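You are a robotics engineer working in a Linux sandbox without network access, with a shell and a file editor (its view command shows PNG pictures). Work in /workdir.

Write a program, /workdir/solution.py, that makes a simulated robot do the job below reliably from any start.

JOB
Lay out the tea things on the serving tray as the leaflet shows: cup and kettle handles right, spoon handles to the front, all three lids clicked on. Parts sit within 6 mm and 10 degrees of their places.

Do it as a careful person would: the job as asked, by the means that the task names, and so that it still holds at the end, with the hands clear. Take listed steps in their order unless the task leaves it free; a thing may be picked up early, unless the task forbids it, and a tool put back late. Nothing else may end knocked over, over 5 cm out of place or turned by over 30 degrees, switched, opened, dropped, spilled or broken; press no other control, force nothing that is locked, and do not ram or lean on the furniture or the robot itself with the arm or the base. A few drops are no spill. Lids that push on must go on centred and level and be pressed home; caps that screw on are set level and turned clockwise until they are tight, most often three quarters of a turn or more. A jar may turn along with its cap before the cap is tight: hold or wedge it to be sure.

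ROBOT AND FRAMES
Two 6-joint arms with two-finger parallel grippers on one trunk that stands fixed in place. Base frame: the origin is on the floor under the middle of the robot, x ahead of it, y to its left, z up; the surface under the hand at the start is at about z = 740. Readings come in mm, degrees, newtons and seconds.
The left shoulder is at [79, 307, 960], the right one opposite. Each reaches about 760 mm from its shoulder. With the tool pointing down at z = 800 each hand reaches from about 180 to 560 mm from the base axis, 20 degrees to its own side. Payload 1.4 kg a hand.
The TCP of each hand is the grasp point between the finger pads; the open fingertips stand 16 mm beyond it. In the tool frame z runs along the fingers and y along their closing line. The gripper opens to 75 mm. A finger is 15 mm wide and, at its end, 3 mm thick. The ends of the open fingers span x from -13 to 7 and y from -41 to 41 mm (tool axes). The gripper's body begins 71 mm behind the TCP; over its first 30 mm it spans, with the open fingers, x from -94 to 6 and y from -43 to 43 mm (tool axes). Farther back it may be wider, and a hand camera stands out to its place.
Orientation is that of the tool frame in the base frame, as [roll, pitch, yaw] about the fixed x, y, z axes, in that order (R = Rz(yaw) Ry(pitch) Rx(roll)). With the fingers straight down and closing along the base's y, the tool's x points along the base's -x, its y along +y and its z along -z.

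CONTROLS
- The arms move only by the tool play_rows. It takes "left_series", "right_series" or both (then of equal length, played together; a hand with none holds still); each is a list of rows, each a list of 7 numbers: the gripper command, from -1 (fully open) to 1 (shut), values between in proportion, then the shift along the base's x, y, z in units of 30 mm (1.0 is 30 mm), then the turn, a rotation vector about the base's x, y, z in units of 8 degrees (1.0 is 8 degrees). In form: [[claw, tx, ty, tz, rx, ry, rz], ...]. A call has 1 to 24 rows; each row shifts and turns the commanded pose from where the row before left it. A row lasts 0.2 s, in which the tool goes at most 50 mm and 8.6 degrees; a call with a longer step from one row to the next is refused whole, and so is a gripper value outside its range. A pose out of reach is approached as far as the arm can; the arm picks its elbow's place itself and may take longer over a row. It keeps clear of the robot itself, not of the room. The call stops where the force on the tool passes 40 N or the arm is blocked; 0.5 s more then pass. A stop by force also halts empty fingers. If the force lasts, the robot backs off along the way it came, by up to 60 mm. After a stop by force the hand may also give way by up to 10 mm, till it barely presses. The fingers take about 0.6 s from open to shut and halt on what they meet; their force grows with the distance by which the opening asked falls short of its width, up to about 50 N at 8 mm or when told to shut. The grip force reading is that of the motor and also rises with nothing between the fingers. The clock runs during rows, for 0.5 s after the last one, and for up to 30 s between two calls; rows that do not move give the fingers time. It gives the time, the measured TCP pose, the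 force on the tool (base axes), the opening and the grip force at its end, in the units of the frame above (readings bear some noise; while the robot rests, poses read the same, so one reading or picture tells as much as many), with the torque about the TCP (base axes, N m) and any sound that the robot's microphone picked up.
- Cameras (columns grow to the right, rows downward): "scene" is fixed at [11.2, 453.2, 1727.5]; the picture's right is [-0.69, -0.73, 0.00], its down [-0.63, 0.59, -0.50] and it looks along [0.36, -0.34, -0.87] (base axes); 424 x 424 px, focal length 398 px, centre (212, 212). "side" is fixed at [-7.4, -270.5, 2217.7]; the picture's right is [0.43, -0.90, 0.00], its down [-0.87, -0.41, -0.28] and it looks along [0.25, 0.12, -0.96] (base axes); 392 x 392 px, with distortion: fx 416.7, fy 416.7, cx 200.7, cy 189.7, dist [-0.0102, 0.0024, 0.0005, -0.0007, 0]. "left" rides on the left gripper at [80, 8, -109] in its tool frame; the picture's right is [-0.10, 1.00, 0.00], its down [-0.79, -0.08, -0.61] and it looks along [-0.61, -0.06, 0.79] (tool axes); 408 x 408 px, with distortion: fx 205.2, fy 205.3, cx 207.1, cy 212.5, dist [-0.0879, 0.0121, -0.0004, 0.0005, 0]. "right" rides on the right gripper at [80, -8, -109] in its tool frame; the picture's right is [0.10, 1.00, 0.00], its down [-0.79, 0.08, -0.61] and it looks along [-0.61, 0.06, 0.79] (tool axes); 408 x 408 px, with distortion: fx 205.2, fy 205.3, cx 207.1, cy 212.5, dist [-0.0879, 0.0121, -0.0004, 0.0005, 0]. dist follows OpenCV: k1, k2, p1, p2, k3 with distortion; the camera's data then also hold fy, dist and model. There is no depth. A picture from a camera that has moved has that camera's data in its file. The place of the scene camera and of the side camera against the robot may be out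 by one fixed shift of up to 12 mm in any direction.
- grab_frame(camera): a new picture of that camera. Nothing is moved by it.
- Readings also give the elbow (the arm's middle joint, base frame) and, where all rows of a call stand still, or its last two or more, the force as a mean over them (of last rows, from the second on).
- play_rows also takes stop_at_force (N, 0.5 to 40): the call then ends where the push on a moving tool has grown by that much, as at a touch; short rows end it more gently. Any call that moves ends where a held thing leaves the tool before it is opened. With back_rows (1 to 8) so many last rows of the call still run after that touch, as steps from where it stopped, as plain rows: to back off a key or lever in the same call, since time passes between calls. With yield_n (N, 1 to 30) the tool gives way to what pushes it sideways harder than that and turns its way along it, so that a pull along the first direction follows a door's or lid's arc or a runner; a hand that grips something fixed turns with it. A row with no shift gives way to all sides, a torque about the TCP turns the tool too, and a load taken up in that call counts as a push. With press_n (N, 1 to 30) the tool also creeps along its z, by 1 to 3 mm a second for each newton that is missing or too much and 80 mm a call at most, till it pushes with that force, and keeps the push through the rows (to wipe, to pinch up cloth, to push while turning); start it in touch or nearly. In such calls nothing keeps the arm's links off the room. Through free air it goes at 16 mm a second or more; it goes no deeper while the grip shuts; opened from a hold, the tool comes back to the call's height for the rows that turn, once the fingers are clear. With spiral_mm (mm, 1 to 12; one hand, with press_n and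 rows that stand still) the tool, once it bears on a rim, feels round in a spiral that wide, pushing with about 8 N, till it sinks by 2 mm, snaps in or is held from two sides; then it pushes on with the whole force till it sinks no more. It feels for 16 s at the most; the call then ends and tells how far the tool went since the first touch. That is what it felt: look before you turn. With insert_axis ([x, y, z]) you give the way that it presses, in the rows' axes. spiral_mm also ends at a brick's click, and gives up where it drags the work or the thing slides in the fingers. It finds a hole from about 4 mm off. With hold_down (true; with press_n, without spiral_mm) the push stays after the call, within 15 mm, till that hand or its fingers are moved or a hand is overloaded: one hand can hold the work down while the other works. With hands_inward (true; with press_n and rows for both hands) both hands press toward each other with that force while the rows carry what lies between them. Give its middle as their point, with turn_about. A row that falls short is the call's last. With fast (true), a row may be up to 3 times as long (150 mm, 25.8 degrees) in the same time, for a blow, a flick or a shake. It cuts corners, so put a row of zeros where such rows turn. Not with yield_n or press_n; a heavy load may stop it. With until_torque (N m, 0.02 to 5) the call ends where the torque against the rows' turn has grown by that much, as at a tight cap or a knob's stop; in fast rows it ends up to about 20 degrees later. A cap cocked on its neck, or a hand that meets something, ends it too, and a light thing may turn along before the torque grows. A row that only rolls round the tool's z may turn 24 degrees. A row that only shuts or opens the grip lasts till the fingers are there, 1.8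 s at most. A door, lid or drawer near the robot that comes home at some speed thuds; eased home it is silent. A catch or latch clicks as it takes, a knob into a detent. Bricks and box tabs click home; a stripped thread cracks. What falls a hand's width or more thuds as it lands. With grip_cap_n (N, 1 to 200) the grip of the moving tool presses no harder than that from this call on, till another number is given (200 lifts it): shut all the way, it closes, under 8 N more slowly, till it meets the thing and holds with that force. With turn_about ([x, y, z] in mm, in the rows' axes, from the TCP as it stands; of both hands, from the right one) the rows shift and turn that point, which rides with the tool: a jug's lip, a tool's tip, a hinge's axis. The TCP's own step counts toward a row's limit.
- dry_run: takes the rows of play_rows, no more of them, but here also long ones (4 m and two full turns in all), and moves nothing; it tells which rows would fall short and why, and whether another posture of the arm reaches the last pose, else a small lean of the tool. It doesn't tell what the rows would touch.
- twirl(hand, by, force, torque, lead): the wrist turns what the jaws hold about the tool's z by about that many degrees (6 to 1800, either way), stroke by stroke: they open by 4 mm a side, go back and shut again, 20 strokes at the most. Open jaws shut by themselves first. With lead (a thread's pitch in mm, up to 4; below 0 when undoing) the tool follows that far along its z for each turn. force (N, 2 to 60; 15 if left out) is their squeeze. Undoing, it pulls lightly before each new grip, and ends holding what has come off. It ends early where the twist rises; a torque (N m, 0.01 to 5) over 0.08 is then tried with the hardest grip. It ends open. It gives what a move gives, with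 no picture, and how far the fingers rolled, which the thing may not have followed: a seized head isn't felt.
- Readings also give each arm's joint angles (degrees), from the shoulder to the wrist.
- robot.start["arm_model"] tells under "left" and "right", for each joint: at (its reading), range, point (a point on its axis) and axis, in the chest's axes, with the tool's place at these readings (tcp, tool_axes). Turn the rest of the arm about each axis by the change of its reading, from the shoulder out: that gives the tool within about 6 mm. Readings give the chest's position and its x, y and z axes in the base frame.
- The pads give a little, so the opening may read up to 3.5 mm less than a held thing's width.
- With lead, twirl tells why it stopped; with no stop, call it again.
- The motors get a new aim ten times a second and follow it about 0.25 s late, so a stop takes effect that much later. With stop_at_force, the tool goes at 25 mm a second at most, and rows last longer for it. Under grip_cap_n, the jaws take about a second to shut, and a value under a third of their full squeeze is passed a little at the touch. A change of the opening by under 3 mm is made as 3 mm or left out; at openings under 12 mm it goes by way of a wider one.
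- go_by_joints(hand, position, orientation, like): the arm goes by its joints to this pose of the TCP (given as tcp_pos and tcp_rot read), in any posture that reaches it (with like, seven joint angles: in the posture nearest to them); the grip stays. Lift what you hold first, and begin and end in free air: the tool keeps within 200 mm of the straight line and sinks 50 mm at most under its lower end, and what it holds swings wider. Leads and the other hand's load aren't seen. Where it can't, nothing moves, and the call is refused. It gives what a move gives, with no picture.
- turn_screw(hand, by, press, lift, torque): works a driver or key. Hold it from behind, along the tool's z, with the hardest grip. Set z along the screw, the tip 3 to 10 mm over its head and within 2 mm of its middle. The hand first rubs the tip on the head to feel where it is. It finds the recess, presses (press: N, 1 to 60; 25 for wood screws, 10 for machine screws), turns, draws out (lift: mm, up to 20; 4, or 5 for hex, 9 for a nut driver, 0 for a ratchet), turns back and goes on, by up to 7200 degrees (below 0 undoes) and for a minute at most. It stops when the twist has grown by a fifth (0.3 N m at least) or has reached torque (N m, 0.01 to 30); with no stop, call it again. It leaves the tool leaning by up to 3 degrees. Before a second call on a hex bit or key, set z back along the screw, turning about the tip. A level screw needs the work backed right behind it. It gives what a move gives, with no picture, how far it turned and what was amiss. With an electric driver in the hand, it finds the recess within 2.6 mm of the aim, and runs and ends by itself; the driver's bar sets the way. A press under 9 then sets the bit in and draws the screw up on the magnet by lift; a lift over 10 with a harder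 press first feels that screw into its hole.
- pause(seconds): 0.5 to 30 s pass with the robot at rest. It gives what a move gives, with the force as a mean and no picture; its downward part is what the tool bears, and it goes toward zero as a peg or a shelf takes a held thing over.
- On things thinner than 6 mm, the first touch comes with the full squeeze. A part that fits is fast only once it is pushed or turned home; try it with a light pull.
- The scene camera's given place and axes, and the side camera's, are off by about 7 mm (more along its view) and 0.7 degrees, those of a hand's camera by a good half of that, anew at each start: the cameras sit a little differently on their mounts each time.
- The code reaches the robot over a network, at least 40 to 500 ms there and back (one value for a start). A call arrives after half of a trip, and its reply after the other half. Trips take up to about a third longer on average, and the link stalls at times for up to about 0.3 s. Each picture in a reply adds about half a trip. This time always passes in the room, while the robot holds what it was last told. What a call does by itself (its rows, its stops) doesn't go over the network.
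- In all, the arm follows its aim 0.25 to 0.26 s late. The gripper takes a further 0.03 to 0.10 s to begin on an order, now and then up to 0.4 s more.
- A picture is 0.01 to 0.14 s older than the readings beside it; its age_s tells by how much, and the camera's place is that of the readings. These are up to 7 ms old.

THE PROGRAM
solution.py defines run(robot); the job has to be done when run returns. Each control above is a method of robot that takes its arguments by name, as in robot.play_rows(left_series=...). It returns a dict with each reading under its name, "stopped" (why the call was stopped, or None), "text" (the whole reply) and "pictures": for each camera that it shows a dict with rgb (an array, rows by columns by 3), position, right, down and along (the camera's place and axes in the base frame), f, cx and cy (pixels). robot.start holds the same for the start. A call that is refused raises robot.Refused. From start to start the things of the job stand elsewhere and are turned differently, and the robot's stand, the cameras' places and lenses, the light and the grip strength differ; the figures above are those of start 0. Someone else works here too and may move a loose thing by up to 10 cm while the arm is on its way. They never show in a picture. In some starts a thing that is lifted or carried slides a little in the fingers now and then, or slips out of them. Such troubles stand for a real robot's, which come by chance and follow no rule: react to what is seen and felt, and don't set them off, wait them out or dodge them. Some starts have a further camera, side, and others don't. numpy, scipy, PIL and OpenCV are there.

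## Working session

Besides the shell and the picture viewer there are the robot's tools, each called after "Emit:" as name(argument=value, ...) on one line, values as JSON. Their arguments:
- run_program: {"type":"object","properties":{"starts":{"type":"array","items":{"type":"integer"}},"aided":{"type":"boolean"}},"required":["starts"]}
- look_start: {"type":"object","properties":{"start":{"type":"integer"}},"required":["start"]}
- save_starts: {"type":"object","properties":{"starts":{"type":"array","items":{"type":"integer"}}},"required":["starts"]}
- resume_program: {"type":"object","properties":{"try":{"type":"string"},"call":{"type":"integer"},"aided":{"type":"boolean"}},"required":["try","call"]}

Start 0 reads:
t: 0.0
left_tcp_pos: [293.3, 408.4, 951.0]
left_tcp_rot: [-180.0, -1.1, -179.3]
left_contact_force: [0.6, 0.1, 0.0]
left_torque: [0.02, -0.02, -0.02]
left_finger_gap: 75.0
left_grip_force: 0.0
left_joint angles: [-21.3, 7.0, 0.0, 104.0, 70.1, 90.4, -20.5]
left_elbow: [109.1, 319.0, 1222.0]
right_tcp_pos: [277.6, -184.1, 1005.1]
right_tcp_rot: [179.5, -0.5, -179.9]
right_contact_force: [0.0, -0.2, 0.0]
right_torque: [0.0, 0.02, 0.03]
right_finger_gap: 75.0
right_grip_force: 0.0
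right_joint angles: [23.5, 3.5, 0.0, 95.4, 81.4, 89.3, 23.4]
right_elbow: [93.1, -285.8, 1224.0]
chest position: [0.0, -0.0, 960.1]
chest axes: [[1.0, -0.0004, 0.0], [0.0004, 1.0, 0.0], [0.0, 0.0, 1.0]]
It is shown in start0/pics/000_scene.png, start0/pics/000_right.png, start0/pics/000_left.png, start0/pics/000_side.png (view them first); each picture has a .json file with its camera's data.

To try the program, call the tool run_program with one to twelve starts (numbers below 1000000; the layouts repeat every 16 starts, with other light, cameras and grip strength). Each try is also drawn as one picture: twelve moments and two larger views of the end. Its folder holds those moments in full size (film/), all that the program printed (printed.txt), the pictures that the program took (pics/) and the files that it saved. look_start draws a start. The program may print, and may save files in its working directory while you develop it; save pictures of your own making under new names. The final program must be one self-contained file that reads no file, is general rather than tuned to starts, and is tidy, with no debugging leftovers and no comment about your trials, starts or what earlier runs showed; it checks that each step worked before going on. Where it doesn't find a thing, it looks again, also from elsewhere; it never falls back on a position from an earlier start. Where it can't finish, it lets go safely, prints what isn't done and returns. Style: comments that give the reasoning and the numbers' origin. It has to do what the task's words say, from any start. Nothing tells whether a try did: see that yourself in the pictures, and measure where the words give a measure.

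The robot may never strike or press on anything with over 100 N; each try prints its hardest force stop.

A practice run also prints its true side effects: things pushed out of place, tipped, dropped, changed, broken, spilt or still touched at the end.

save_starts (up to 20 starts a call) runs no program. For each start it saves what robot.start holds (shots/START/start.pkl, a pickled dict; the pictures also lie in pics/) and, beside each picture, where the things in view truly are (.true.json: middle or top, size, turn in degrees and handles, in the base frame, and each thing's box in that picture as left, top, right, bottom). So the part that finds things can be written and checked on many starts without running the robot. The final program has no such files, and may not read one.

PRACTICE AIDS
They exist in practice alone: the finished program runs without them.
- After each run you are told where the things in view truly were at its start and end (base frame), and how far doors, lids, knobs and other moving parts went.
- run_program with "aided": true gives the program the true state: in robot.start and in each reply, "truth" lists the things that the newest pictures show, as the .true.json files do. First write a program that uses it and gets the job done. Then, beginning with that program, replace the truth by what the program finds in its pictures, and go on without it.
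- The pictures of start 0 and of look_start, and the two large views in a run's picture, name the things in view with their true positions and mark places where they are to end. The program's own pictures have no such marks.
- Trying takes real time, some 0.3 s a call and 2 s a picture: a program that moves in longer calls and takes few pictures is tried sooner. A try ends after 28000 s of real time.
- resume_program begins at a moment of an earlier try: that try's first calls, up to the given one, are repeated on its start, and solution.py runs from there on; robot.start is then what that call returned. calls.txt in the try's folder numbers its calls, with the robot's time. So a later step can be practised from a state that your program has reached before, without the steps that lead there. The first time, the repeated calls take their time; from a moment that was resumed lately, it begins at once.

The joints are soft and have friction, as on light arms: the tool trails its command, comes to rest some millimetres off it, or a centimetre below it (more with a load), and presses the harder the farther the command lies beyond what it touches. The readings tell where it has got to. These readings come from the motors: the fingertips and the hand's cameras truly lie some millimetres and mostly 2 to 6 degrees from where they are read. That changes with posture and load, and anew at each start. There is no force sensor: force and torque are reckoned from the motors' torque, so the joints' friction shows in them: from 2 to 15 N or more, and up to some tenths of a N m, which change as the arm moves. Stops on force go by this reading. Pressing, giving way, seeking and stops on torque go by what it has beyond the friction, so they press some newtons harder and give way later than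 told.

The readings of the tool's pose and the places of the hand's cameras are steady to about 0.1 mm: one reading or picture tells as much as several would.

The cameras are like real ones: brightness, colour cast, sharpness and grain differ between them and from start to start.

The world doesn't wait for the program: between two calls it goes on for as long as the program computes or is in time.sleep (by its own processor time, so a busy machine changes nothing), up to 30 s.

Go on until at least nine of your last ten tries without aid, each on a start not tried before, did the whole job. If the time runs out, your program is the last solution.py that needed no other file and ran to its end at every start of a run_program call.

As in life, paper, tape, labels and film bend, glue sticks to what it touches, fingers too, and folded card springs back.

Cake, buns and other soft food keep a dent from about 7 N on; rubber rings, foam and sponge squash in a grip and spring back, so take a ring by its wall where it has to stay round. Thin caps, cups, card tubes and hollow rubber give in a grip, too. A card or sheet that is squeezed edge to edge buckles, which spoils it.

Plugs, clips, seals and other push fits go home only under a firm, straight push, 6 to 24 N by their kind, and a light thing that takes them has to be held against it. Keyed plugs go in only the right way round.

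```bash
cd /workdir; ls -laR . | head -60; cat start0/pics/*.json; nproc; free -g; python3 -c "import sys; print(sys.version)"; pip list 2>/dev/null
```

```text
.:
total 16
drwxr-xr-x  4 agent agent 4096 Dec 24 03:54 .
drwxr-xr-x 22 root  root  4096 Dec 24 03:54 ..
drwxr-xr-x  2 agent agent 4096 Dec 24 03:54 pics
drwxr-xr-x  3 agent agent 4096 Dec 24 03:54 start0

./pics:
total 8
drwxr-xr-x 2 agent agent 4096 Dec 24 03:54 .
drwxr-xr-x 4 agent agent 4096 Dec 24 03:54 ..

./start0:
total 12
drwxr-xr-x 3 agent agent 4096 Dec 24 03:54 .
drwxr-xr-x 4 agent agent 4096 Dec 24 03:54 ..
drwxr-xr-x 2 agent agent 4096 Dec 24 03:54 pics

./start0/pics:
total 1060
drwxr-xr-x 2 agent agent   4096 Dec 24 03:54 .
drwxr-xr-x 3 agent agent   4096 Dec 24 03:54 ..
-rw-r--r-- 1 agent agent    277 Jan  1  1970 000_left.json
-rw-r--r-- 1 agent agent 251826 Jan  1  1970 000_left.png
-rw-r--r-- 1 agent agent    274 Jan  1  1970 000_right.json
-rw-r--r-- 1 agent agent 266910 Jan  1  1970 000_right.png
-rw-r--r-- 1 agent agent    195 Jan  1  1970 000_scene.json
-rw-r--r-- 1 agent agent 292320 Jan  1  1970 000_scene.png
-rw-r--r-- 1 agent agent    274 Jan  1  1970 000_side.json
-rw-r--r-- 1 agent agent 239857 Jan  1  1970 000_side.png
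{"position": [215.6, 416.1, 1062.3], "right": [0.0861, 0.9962, -0.0028], "down": [0.7992, -0.0674, 0.5972], "along": [0.5949, -0.0537, -0.8021], "f": 205.2, "cx": 207.1, "cy": 212.5, "fy": 205.3, "dist": [-0.0879, 0.0121, -0.0004, 0.0005, 0], "model": "radial", "age_s": 0.038}{"position": [198.6, -192.8, 1115.0], "right": [-0.0984, 0.9951, 0.0088], "down": [0.7916, 0.0729, 0.6066], "along": [0.603, 0.0666, -0.795], "f": 205.2, "cx": 207.1, "cy": 212.5, "fy": 205.3, "dist": [-0.0879, 0.0121, -0.0004, 0.0005, 0], "model": "radial", "age_s": 0.032}{"position": [11.2, 453.2, 1727.5], "right": [-0.6857, -0.7279, 0.0], "down": [-0.6305, 0.594, -0.4996], "along": [0.3636, -0.3426, -0.8663], "f": 398.2, "cx": 212.0, "cy": 212.0, "age_s": 0.094}{"position": [-7.4, -270.5, 2217.7], "right": [0.4296, -0.903, 0.0], "down": [-0.8672, -0.4126, -0.2789], "along": [0.2519, 0.1198, -0.9603], "f": 416.7, "cx": 200.7, "cy": 189.7, "fy": 416.7, "dist": [-0.0102, 0.0024, 0.0005, -0.0007, 0], "model": "radial", "age_s": 0.086}2
               total        used        free      shared  buff/cache   available
Mem:               3           0           3           0           0           3
Swap:              0           0           0
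3.13.15 (main, Aug  5 2026, 12:25:43) [GCC 15.3.0]
```

View /workdir/start0/pics/000_scene.png

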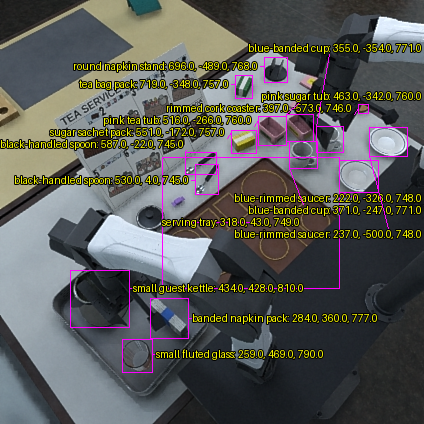

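View /workdir/start0/pics/000_right.png

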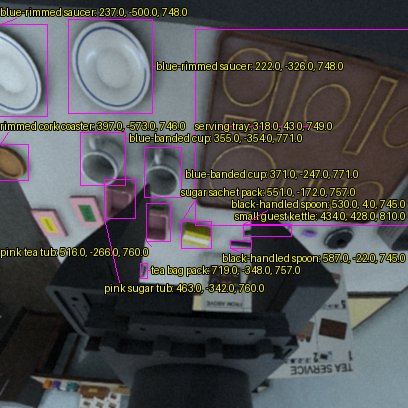

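View /workdir/start0/pics/000_left.png

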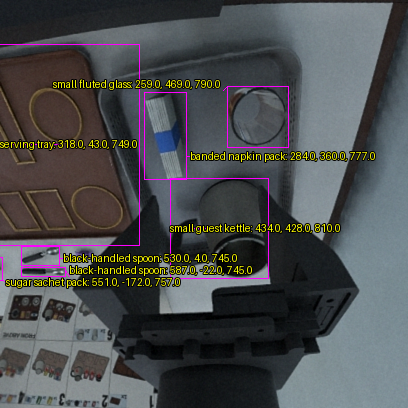

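View /workdir/start0/pics/000_side.png

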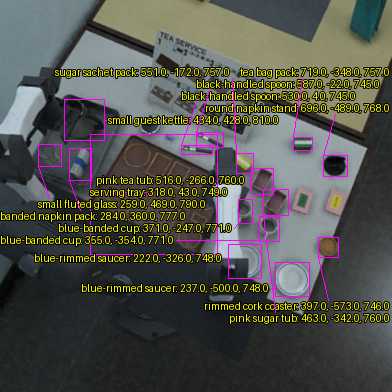

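Emit:
save_starts(starts=[0,1,2,3,4,5,6,7,8,9,10,11,12,13,14,15])

```text
shots/0: start.pkl, pics/000_scene.true.json, pics/000_right.true.json, pics/000_left.true.json, pics/000_side.true.json
shots/1: start.pkl, pics/000_scene.true.json, pics/000_right.true.json, pics/000_left.true.json, pics/000_side.true.json
shots/2: start.pkl, pics/000_scene.true.json, pics/000_right.true.json, pics/000_left.true.json, pics/000_side.true.json
shots/3: start.pkl, pics/000_scene.true.json, pics/000_right.true.json, pics/000_left.true.json, pics/000_side.true.json
shots/4: start.pkl, pics/000_scene.true.json, pics/000_right.true.json, pics/000_left.true.json, pics/000_side.true.json
shots/5: start.pkl, pics/000_scene.true.json, pics/000_right.true.json, pics/000_left.true.json, pics/000_side.true.json
shots/6: start.pkl, pics/000_scene.true.json, pics/000_right.true.json, pics/000_left.true.json, pics/000_side.true.json
shots/7: start.pkl, pics/000_scene.true.json, pics/000_right.true.json, pics/000_left.true.json, pics/000_side.true.json
shots/8: start.pkl, pics/000_scene.true.json, pics/000_right.true.json, pics/000_left.true.json, pics/000_side.true.json
shots/9: start.pkl, pics/000_scene.true.json, pics/000_right.true.json, pics/000_left.true.json, pics/000_side.true.json
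shots/10: start.pkl, pics/000_scene.true.json, pics/000_right.true.json, pics/000_left.true.json, pics/000_side.true.json
shots/11: start.pkl, pics/000_scene.true.json, pics/000_right.true.json, pics/000_left.true.json, pics/000_side.true.json
shots/12: start.pkl, pics/000_scene.true.json, pics/000_right.true.json, pics/000_left.true.json, pics/000_side.true.json
shots/13: start.pkl, pics/000_scene.true.json, pics/000_right.true.json, pics/000_left.true.json, pics/000_side.true.json
shots/14: start.pkl, pics/000_scene.true.json, pics/000_right.true.json, pics/000_left.true.json, pics/000_side.true.json
shots/15: start.pkl, pics/000_scene.true.json, pics/000_right.true.json, pics/000_left.true.json, pics/000_side.true.json
```

```bash
cd /workdir; mkdir -p v; cat > up.py <<'E'
import sys, cv2
def up(src,dst,s=3,box=None):
    im=cv2.imread(src)
    if box: im=im[box[1]:box[3],box[0]:box[2]]
    cv2.imwrite(dst,cv2.resize(im,None,fx=s,fy=s,interpolation=cv2.INTER_CUBIC))
if __name__=='__main__':
    a=sys.argv
    up(a[1],a[2],float(a[3]) if len(a)>3 else 3,[int(x) for x in a[4:8]] if len(a)>4 else None)
E
for c in scene side left right; do python3 up.py shots/0/pics/000_$c.png v/$c.png 3; done
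```

```text
(no output)
```

View /workdir/v/scene.png

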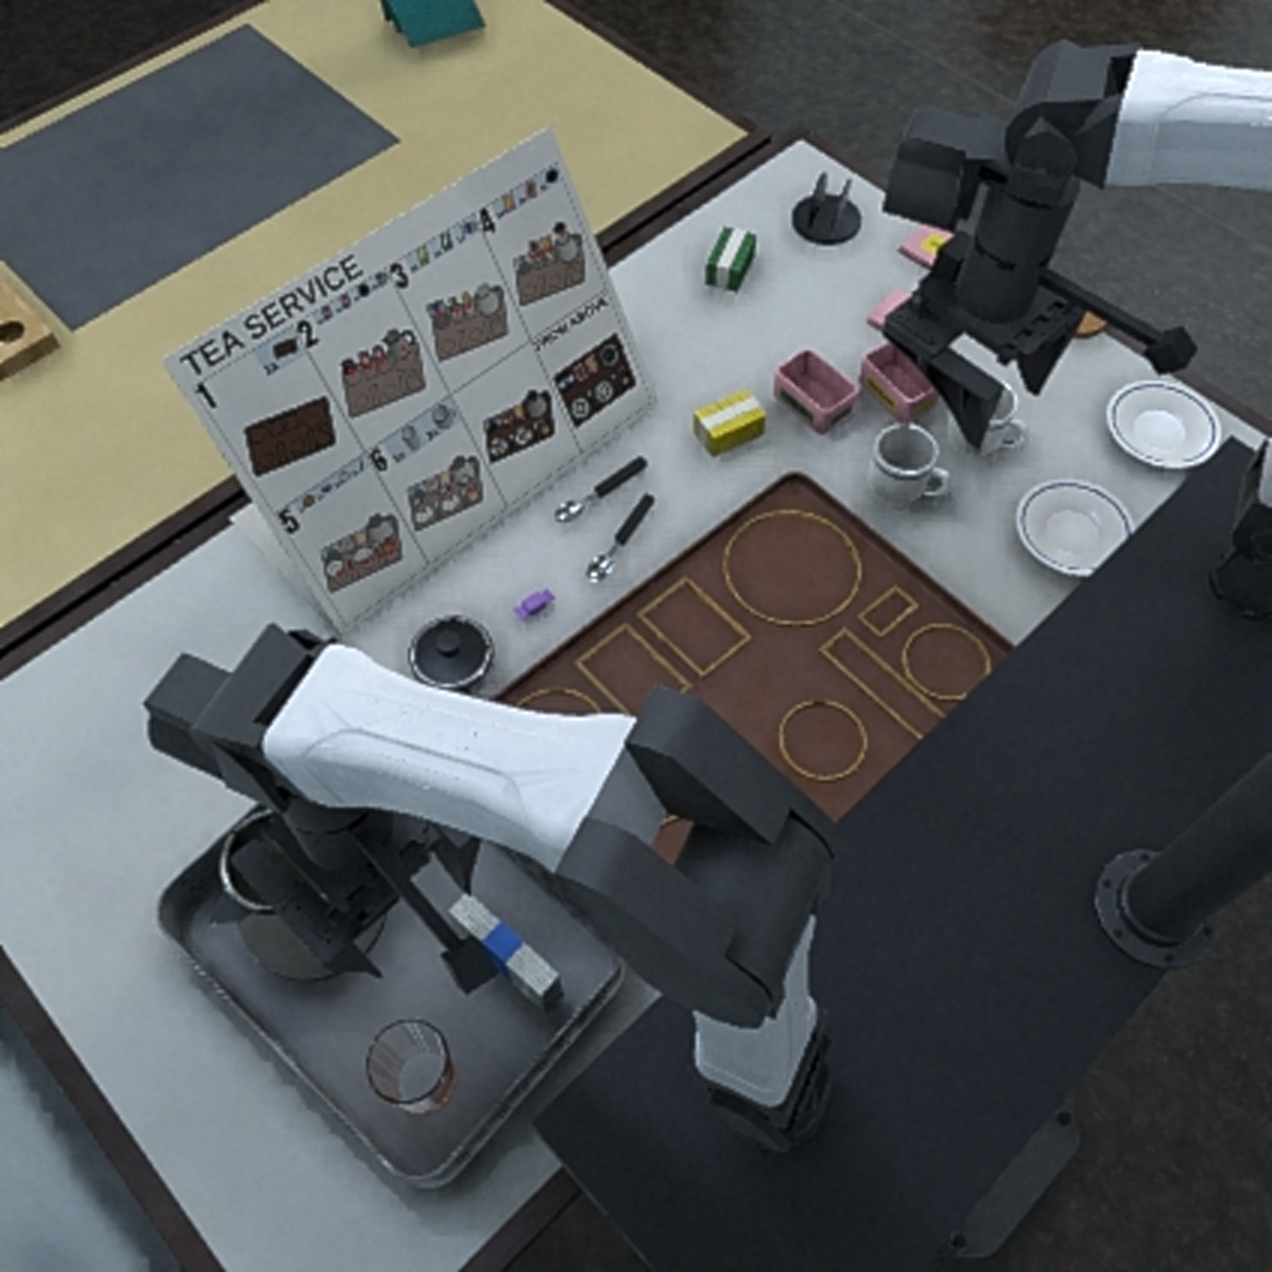

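View /workdir/v/side.png

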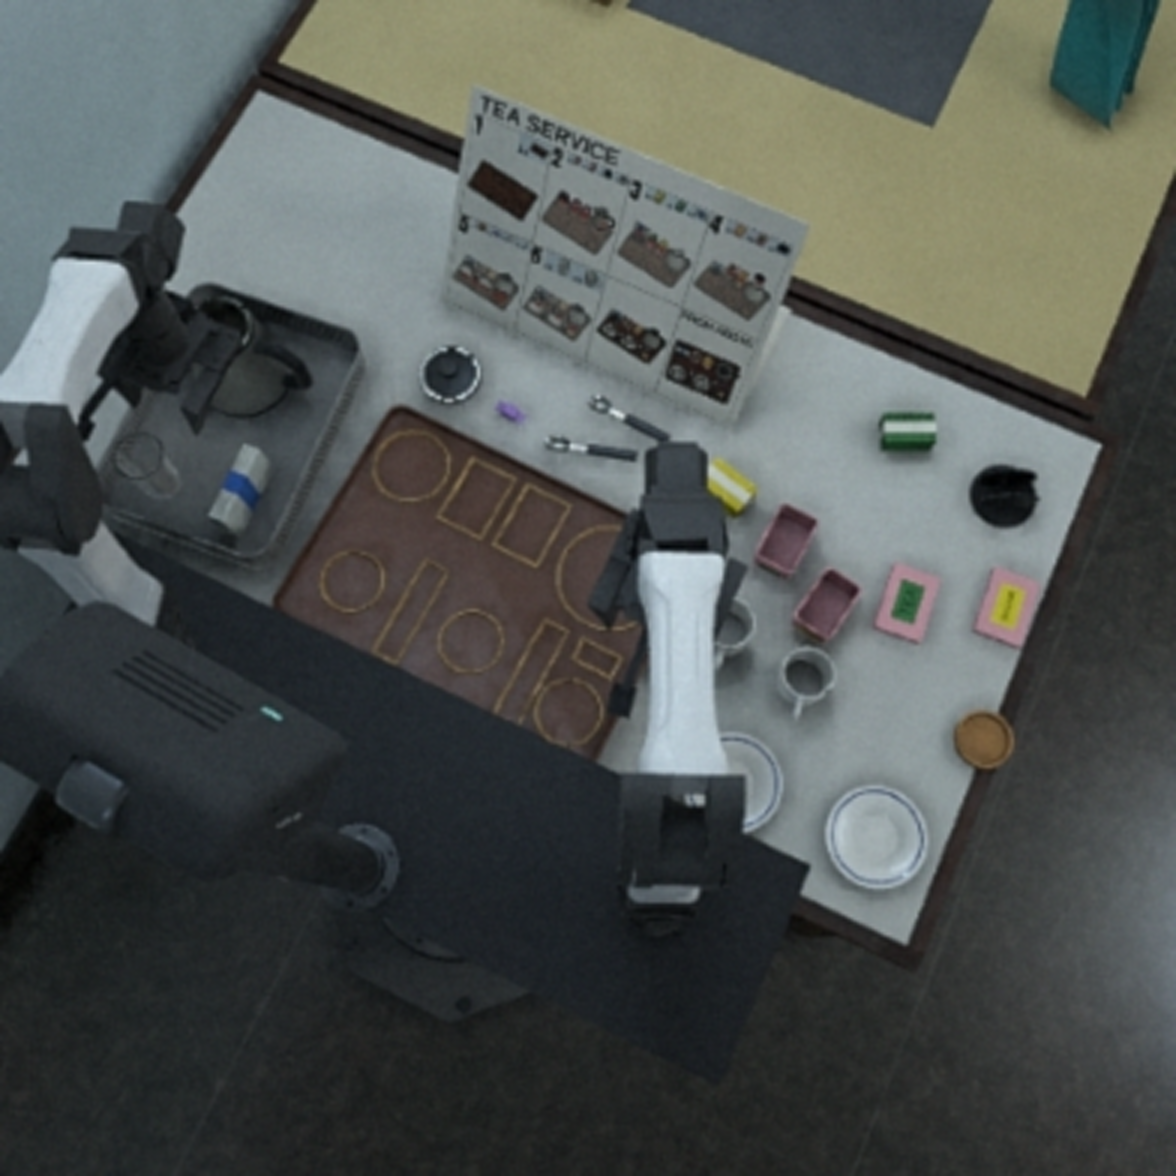

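View /workdir/v/right.png

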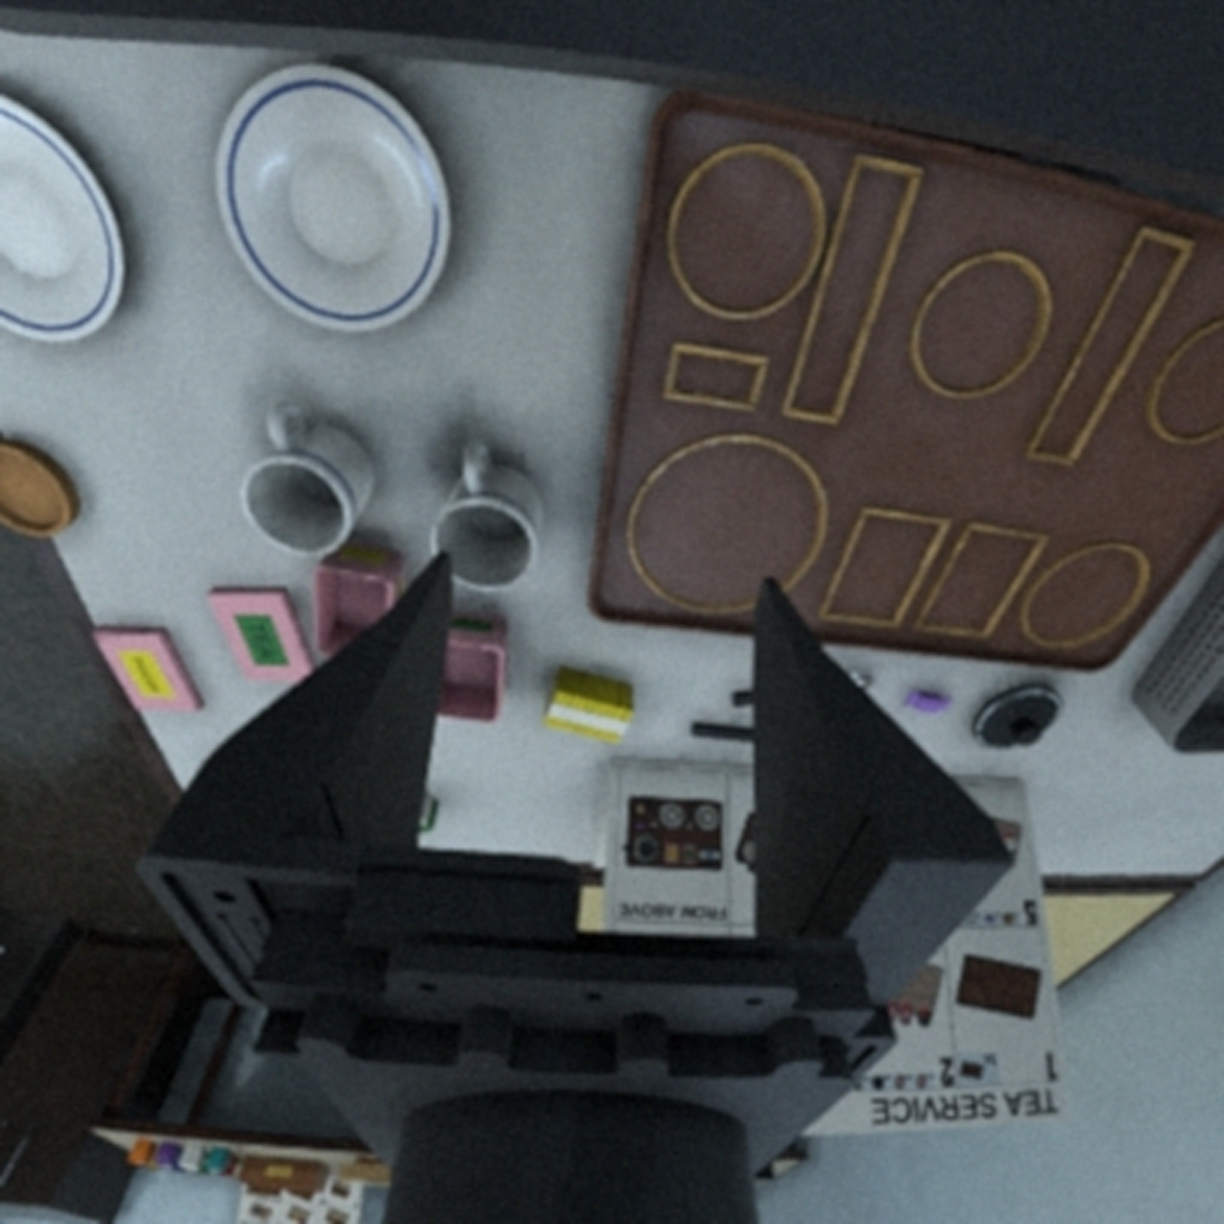

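```bash
cd /workdir; cat > t1.py <<'E'
import cv2, numpy as np, json, glob
for cam in ['scene','side']:
  for g in range(4):
    ims=[cv2.resize(cv2.imread(f'shots/{s}/pics/000_{cam}.png'),(760,760),interpolation=cv2.INTER_CUBIC) for s in range(4*g,4*g+4)]
    cv2.imwrite(f'v/{cam}{g}.png',np.vstack([np.hstack(ims[:2]),np.hstack(ims[2:])]))
import collections
T=collections.defaultdict(list)
for s in range(16):
    seen=[]
    for f in glob.glob(f'shots/{s}/pics/*.true.json'):
        for t in json.load(open(f))['things']:
            k=(t['name'],tuple(t['centre']))
            if k not in seen: seen.append(k); T[t['name']].append((s,[int(x) for x in t['centre']],int(t['yaw']),tuple(t['size'])))
for k,v in T.items():
    print(k,set(x[3] for x in v))
    print('   ',' '.join(f'{x[0]}:({x[1][0]},{x[1][1]},{x[1][2]}|{x[2]})' for x in v))
for s in range(16):
    print(s,[ (c,json.load(open(f'shots/{s}/pics/000_{c}.json'))['position'],json.load(open(f'shots/{s}/pics/000_{c}.json'))['f'],cv2.imread(f'shots/{s}/pics/000_{c}.png').shape[0]) for c in ['scene','side','left']])
E
python3 t1.py
```

```text
serving tray {(440.0, 310.0, 18.0)}
    0:(318,43,749|-92) 1:(314,40,749|-94) 2:(375,58,749|-93) 3:(302,45,749|-90) 4:(332,54,749|-91) 5:(318,32,749|-91) 6:(389,66,749|-90) 7:(359,32,749|-91) 8:(334,-10,749|-91) 9:(375,79,749|-90) 10:(311,-6,749|-85) 11:(337,42,749|-91) 12:(368,134,749|-84) 13:(336,51,749|-89) 14:(307,32,749|-88) 15:(321,43,749|-87)
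small guest kettle {(175.0, 120.0, 132.0)}
    0:(434,428,810|-85) 1:(431,469,810|-85) 2:(474,465,810|-95) 3:(458,501,810|-81) 4:(496,500,810|-69) 5:(521,465,810|-96) 6:(460,452,810|-91) 7:(465,423,810|-93) 8:(421,396,810|-85) 9:(451,543,810|-74) 10:(509,419,810|-92) 11:(439,421,810|-97) 12:(506,540,810|-91) 13:(473,480,810|-87) 14:(507,495,810|-66) 15:(468,454,810|-92)
small fluted glass {(60.0, 58.0, 92.0)}
    0:(259,469,790|-85) 1:(256,509,790|-85) 2:(310,538,790|-95) 3:(281,530,790|-81) 4:(317,493,790|-69) 5:(358,540,790|-96) 6:(291,513,790|-91) 7:(298,489,790|-93) 8:(247,440,790|-85) 9:(272,549,790|-74) 10:(341,482,790|-92) 11:(277,498,790|-97) 12:(337,599,790|-91) 13:(300,526,790|-87) 14:(329,477,790|-66) 15:(300,516,790|-92)
banded napkin pack {(100.0, 21.0, 66.0)}
    0:(284,360,777|5) 1:(282,401,777|5) 2:(315,427,777|-5) 3:(314,423,777|9) 4:(370,395,777|21) 5:(361,429,777|-6) 6:(304,403,777|-1) 7:(307,378,777|-3) 8:(271,331,777|5) 9:(318,448,777|16) 10:(352,372,777|-2) 11:(279,387,777|-7) 12:(350,489,777|-1) 13:(321,417,777|3) 14:(388,383,777|24) 15:(312,405,777|-2)
rimmed cork coaster {(68.0, 68.0, 13.0)}
    0:(397,-573,746|-120) 1:(372,-513,746|-16) 2:(398,-533,746|-71) 3:(377,-518,746|113) 4:(290,-576,746|-131) 5:(379,-521,746|129) 6:(414,-524,746|156) 7:(407,-479,746|-89) 8:(367,-568,746|38) 9:(418,-520,746|164) 10:(370,-595,746|-124) 11:(360,-490,746|-163) 12:(413,-428,746|-101) 13:(340,-496,746|150) 14:(337,-512,746|180) 15:(362,-462,746|-99)
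round napkin stand {(84.0, 84.0, 56.0)}
    0:(696,-489,768|-65) 1:(743,-384,768|135) 2:(731,-436,768|-34) 3:(635,-523,768|-14) 4:(618,-517,768|-176) 5:(641,-540,768|-137) 6:(666,-486,768|42) 7:(746,-439,768|134) 8:(730,-564,768|22) 9:(665,-464,768|-177) 10:(704,-554,768|-10) 11:(653,-511,768|54) 12:(715,-449,768|-112) 13:(674,-518,768|-165) 14:(616,-438,768|153) 15:(719,-437,768|-140)
blue-rimmed saucer {(113.0, 116.0, 16.0)}
    0:(222,-326,748|-87) 0:(237,-500,748|-70) 1:(213,-304,748|-82) 1:(208,-453,748|-85) 2:(276,-279,748|-86) 2:(264,-461,748|87) 3:(209,-308,748|-85) 3:(200,-512,748|-178) 4:(196,-305,748|-90) 4:(204,-450,748|-84) 5:(219,-276,748|-93) 5:(233,-534,748|11) 6:(255,-272,748|-99) 6:(263,-487,748|-105) 7:(266,-296,748|-79) 7:(287,-493,748|88) 8:(203,-326,748|-85) 8:(225,-499,748|-99) 9:(270,-245,748|-80) 9:(273,-389,748|-95) 10:(221,-330,748|-84) 10:(220,-531,748|-108) 11:(221,-262,748|-99) 11:(204,-420,748|-97) 12:(252,-233,748|-95) 12:(271,-477,748|98) 13:(216,-258,748|-84) 13:(205,-470,748|-89) 14:(202,-310,748|-89) 14:(214,-465,748|-93) 15:(215,-289,748|-93) 15:(249,-505,748|-178)
blue-banded cup {(87.0, 60.0, 62.0)}
    0:(371,-247,771|-170) 0:(355,-354,771|-172) 1:(356,-265,771|-160) 1:(370,-371,771|170) 2:(411,-236,771|-179) 2:(427,-394,771|63) 3:(354,-266,771|-150) 3:(367,-404,771|175) 4:(359,-252,771|-154) 4:(370,-365,771|176) 5:(359,-260,771|-131) 5:(313,-400,771|-171) 6:(412,-263,771|-153) 6:(418,-361,771|-173) 7:(401,-243,771|179) 7:(405,-369,771|174) 8:(354,-316,771|-150) 8:(361,-417,771|157) 9:(404,-216,771|-150) 9:(403,-364,771|6) 10:(354,-316,771|-150) 10:(359,-454,771|162) 11:(353,-235,771|-9) 11:(361,-361,771|160) 12:(414,-212,771|-157) 12:(419,-321,771|32) 13:(367,-246,771|-149) 13:(355,-354,771|176) 14:(361,-272,771|-149) 14:(352,-399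,771|-176) 15:(377,-256,771|-163) 15:(353,-360,771|155)
black-handled spoon {(23.0, 117.0, 11.0)}
    0:(530,4,745|16) 0:(587,-22,745|-3) 1:(530,-42,745|6) 1:(587,-33,745|-3) 2:(582,-46,745|-10) 2:(644,2,745|-5) 3:(518,47,745|1) 3:(566,29,745|0) 4:(532,-46,745|0) 4:(580,-40,745|-5) 5:(528,-81,745|2) 5:(590,-70,745|-3) 6:(587,-39,745|7) 6:(634,-46,745|0) 7:(564,-33,745|-22) 7:(639,-25,745|4) 8:(542,-91,745|3) 8:(591,-118,745|0) 9:(590,-7,745|2) 9:(641,18,745|-2) 10:(523,-128,745|-11) 10:(592,-53,745|8) 11:(529,19,745|0) 11:(567,-110,745|0) 12:(586,108,745|-7) 12:(584,-41,745|-12) 13:(529,-34,745|1) 13:(592,-23,745|-1) 14:(508,4,745|8) 14:(561,11,745|-2) 15:(524,-22,745|-1) 15:(594,-37,745|-6)
pink tea tub {(52.0, 80.0, 40.0)}
    0:(516,-266,760|-93) 1:(611,-286,760|111) 2:(581,-260,760|-88) 3:(480,-283,760|-92) 4:(567,-216,760|-86) 5:(532,-252,760|-96) 6:(560,-233,760|-92) 7:(532,-277,760|-95) 8:(595,-423,760|175) 9:(516,-185,760|-92) 10:(553,-237,760|98) 11:(701,-368,760|176) 12:(553,-204,760|-76) 13:(642,-337,760|-111) 14:(492,-242,760|-88) 15:(574,-251,760|-84)
tea bag pack {(40.0, 64.0, 34.0)}
    0:(719,-348,757|26) 1:(615,-168,757|-132) 2:(605,-163,757|-34) 3:(778,-351,757|6) 4:(633,-383,757|61) 5:(630,-228,757|74) 6:(662,-203,757|43) 7:(693,-184,757|-91) 8:(679,-344,757|-97) 9:(659,-140,757|109) 10:(525,-359,757|84) 11:(444,-235,757|175) 12:(784,-217,757|-45) 13:(557,-246,757|83) 14:(618,-227,757|92) 15:(685,-162,757|160)
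pink sugar tub {(52.0, 80.0, 40.0)}
    0:(463,-342,760|-100) 1:(478,-295,760|-91) 2:(535,-342,760|-83) 3:(555,-168,760|6) 4:(533,-307,760|69) 5:(536,-337,760|-77) 6:(577,-321,760|-62) 7:(810,-211,760|-76) 8:(493,-351,760|41) 9:(531,-275,760|10) 10:(738,-266,760|-105) 11:(539,-321,760|34) 12:(572,-296,760|-86) 13:(480,-320,760|-78) 14:(479,-321,760|-97) 15:(520,-337,760|-74)
sugar sachet pack {(40.0, 64.0, 34.0)}
    0:(551,-172,757|165) 1:(745,-191,757|84) 2:(758,-295,757|-71) 3:(715,-249,757|158) 4:(676,-277,757|61) 5:(677,-314,757|156) 6:(711,-290,757|-123) 7:(581,-157,757|-13) 8:(559,-249,757|-115) 9:(633,-306,757|-72) 10:(708,-426,757|18) 11:(685,-258,757|123) 12:(673,-224,757|62) 13:(547,-165,757|82) 14:(606,-317,757|-110) 15:(554,-163,757|-172)
0 [('scene', [11.2, 453.2, 1727.5], 398.2, 424), ('side', [-7.4, -270.5, 2217.7], 416.7, 392), ('left', [215.6, 416.1, 1062.3], 205.2, 408)]
1 [('scene', [1010.4, -487.2, 1631.9], 328.3, 424), ('side', [-15.1, 80.1, 2224.3], 388.6, 392), ('left', [238.8, 104.5, 1063.7], 205.2, 408)]
2 [('scene', [890.7, -512.9, 1730.5], 375.1, 424), ('side', [85.5, 15.3, 1900.6], 288.5, 392), ('left', [186.2, 66.8, 1063.0], 205.2, 408)]
3 [('scene', [837.8, -704.5, 1647.2], 383.8, 424), ('side', [-21.4, 106.1, 2295.5], 394.1, 392), ('left', [180.6, 95.3, 1126.2], 205.2, 408)]
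4 [('scene', [938.3, -529.5, 1692.3], 312.1, 424), ('side', [-35.2, 373.5, 2241.2], 359.2, 392), ('left', [187.6, 56.2, 1111.3], 205.2, 408)]
5 [('scene', [869.6, -472.5, 1769.1], 317.1, 424), ('side', [-60.7, -1188.1, 1599.4], 496.7, 392), ('left', [184.2, 67.7, 1064.8], 205.2, 408)]
6 [('scene', [1050.7, -628.5, 2022.2], 494.8, 424), ('side', [177.6, 256.5, 1900.4], 350.5, 392), ('left', [183.6, 78.1, 1084.8], 205.2, 408)]
7 [('scene', [134.5, -872.4, 1407.9], 427.5, 424), ('side', [809.3, -291.1, 2247.5], 402.5, 392), ('left', [180.9, 84.7, 1126.9], 205.2, 408)]
8 [('scene', [-41.5, 433.8, 1705.4], 398.7, 424), ('side', [672.6, 18.0, 1934.3], 309.8, 392), ('left', [228.2, 382.5, 1061.7], 205.2, 408)]
9 [('scene', [1190.1, -346.1, 1528.3], 301.6, 424), ('side', [129.9, 344.0, 1890.7], 319.2, 392), ('left', [245.2, 84.3, 1063.1], 205.2, 408)]
10 [('scene', [752.1, -666.6, 1721.2], 387.5, 424), ('side', [-86.3, 114.2, 2217.0], 356.2, 392), ('left', [189.0, 49.1, 1092.6], 205.2, 408)]
11 [('scene', [1069.0, -163.8, 1688.5], 330.7, 424), ('side', [102.0, -83.5, 1894.3], 310.0, 392), ('left', [206.4, 431.3, 1084.1], 205.2, 408)]
12 [('scene', [1116.2, 284.8, 1766.3], 333.1, 424), ('side', [-54.0, 609.1, 1694.3], 305.6, 392), ('left', [183.9, 82.8, 1084.8], 205.2, 408)]
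13 [('scene', [1174.8, 136.4, 1625.6], 298.8, 424), ('side', [139.3, -971.4, 1225.3], 351.4, 392), ('left', [215.6, 415.0, 1088.6], 205.2, 408)]
14 [('scene', [-22.3, 499.6, 1772.8], 308.6, 424), ('side', [89.4, -167.1, 1913.8], 319.1, 392), ('left', [224.0, 395.7, 1083.9], 205.2, 408)]
15 [('scene', [1076.6, -556.1, 1543.4], 352.9, 424), ('side', [-6.1, -268.4, 2231.6], 445.5, 392), ('left', [209.2, 423.9, 1062.6], 205.2, 408)]
```

View /workdir/v/scene0.png

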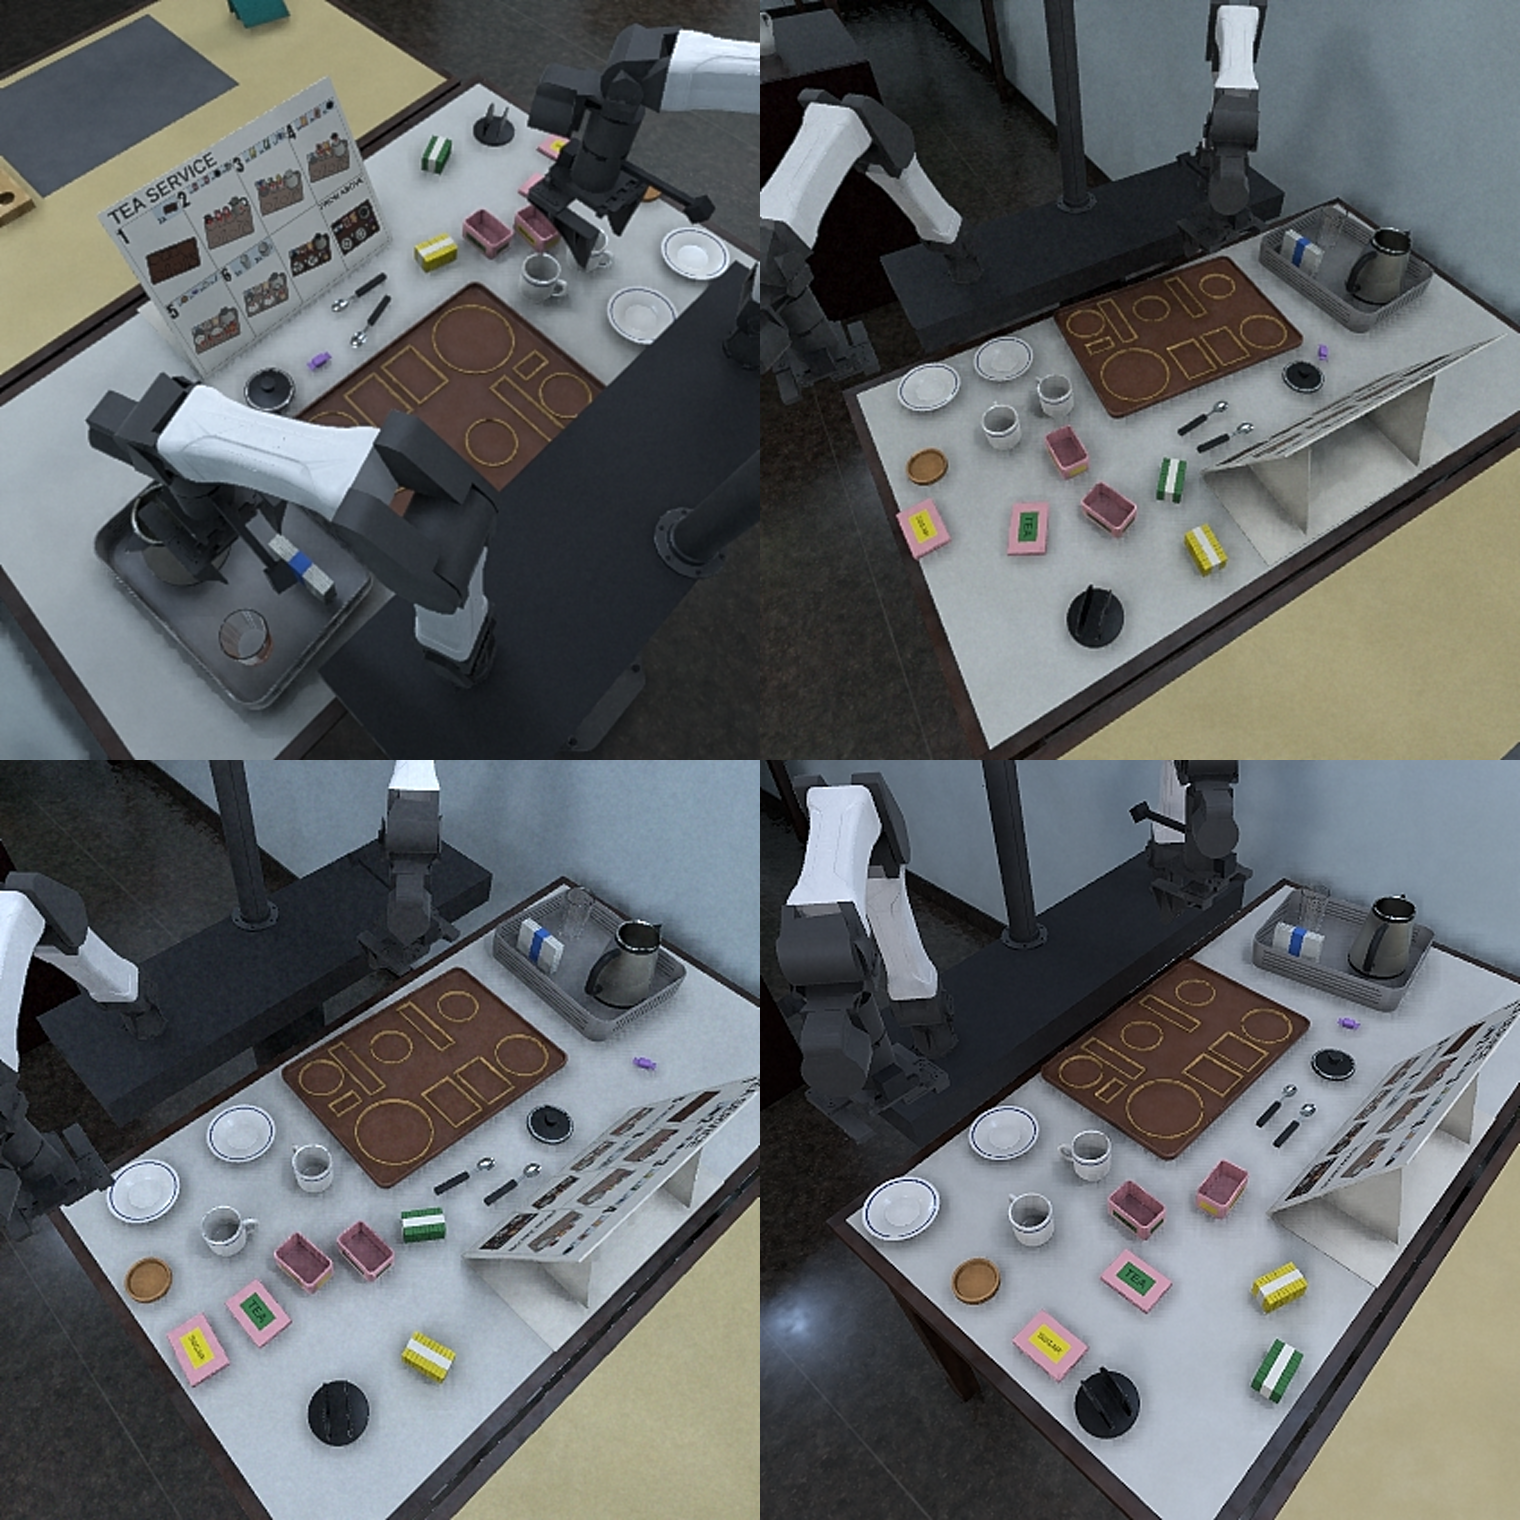

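View /workdir/v/side1.png

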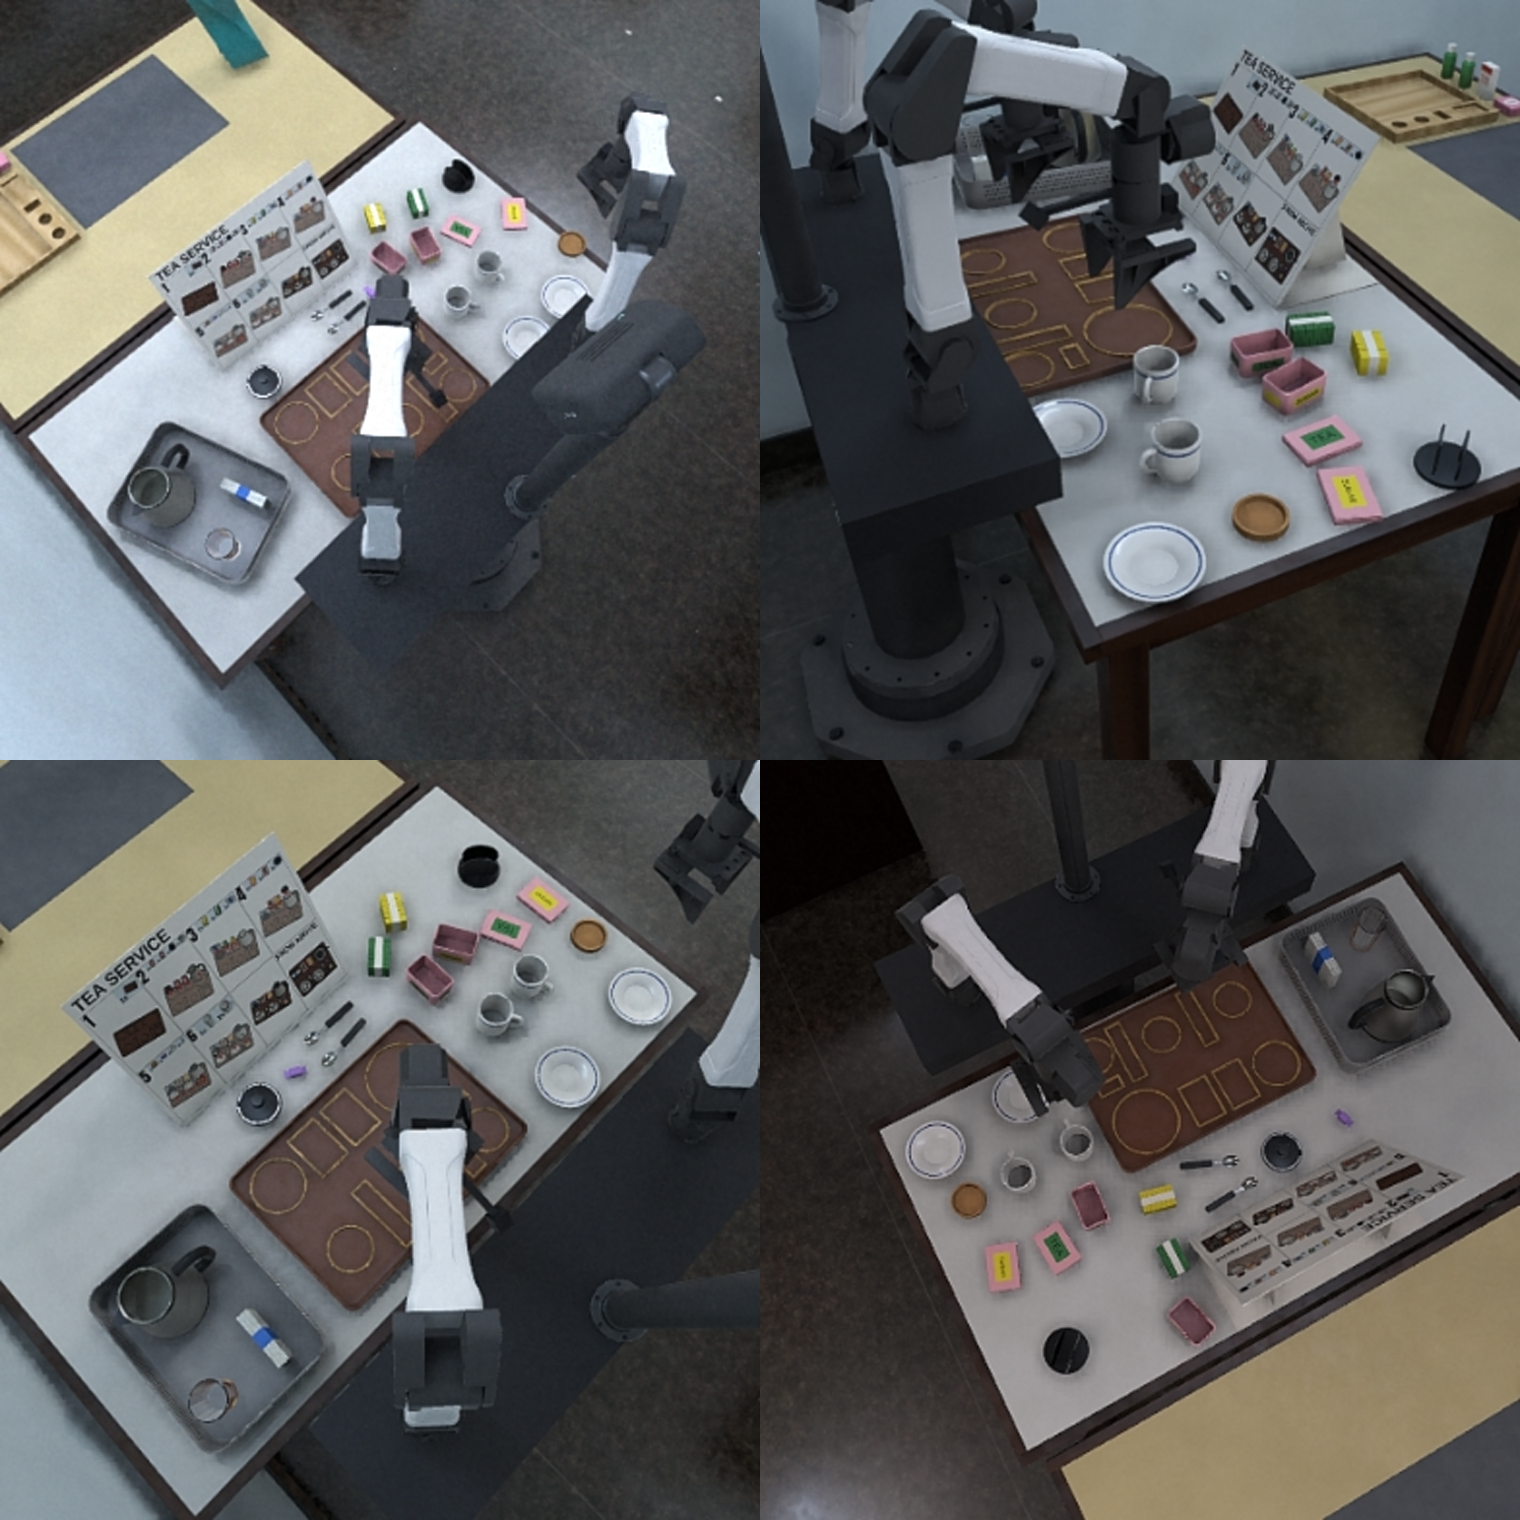

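Emit:
look_start(start=6)

```text
t: 0.0
left_tcp_pos: [264.6, 69.8, 975.2]
left_tcp_rot: [179.8, 0.3, 179.5]
left_contact_force: [-0.4, 0.6, -0.1]
left_torque: [-0.01, 0.0, 0.01]
left_finger_gap: 75.0
left_grip_force: 0.0
left_joint angles: [43.0, 14.6, 0.0, 89.1, 76.3, 90.4, 42.5]
left_elbow: [123.0, 240.9, 1214.7]
right_tcp_pos: [273.8, -573.3, 954.6]
right_tcp_rot: [-179.4, 0.2, 179.2]
right_contact_force: [-0.6, -0.5, -0.6]
right_torque: [0.0, -0.03, 0.01]
right_finger_gap: 75.0
right_grip_force: 0.1
right_joint angles: [-46.6, 22.7, 0.0, 83.0, 73.7, 90.2, -45.8]
right_elbow: [143.9, -389.0, 1204.1]
chest position: [-0.0, 0.0, 959.7]
chest axes: [[1.0, -0.0004, 0.0], [0.0004, 1.0, 0.0], [0.0, 0.0, 1.0]]
pictures: runs/002_start6/pics/000_scene.png, runs/002_start6/pics/000_right.png, runs/002_start6/pics/000_left.png, runs/002_start6/pics/000_side.png
```

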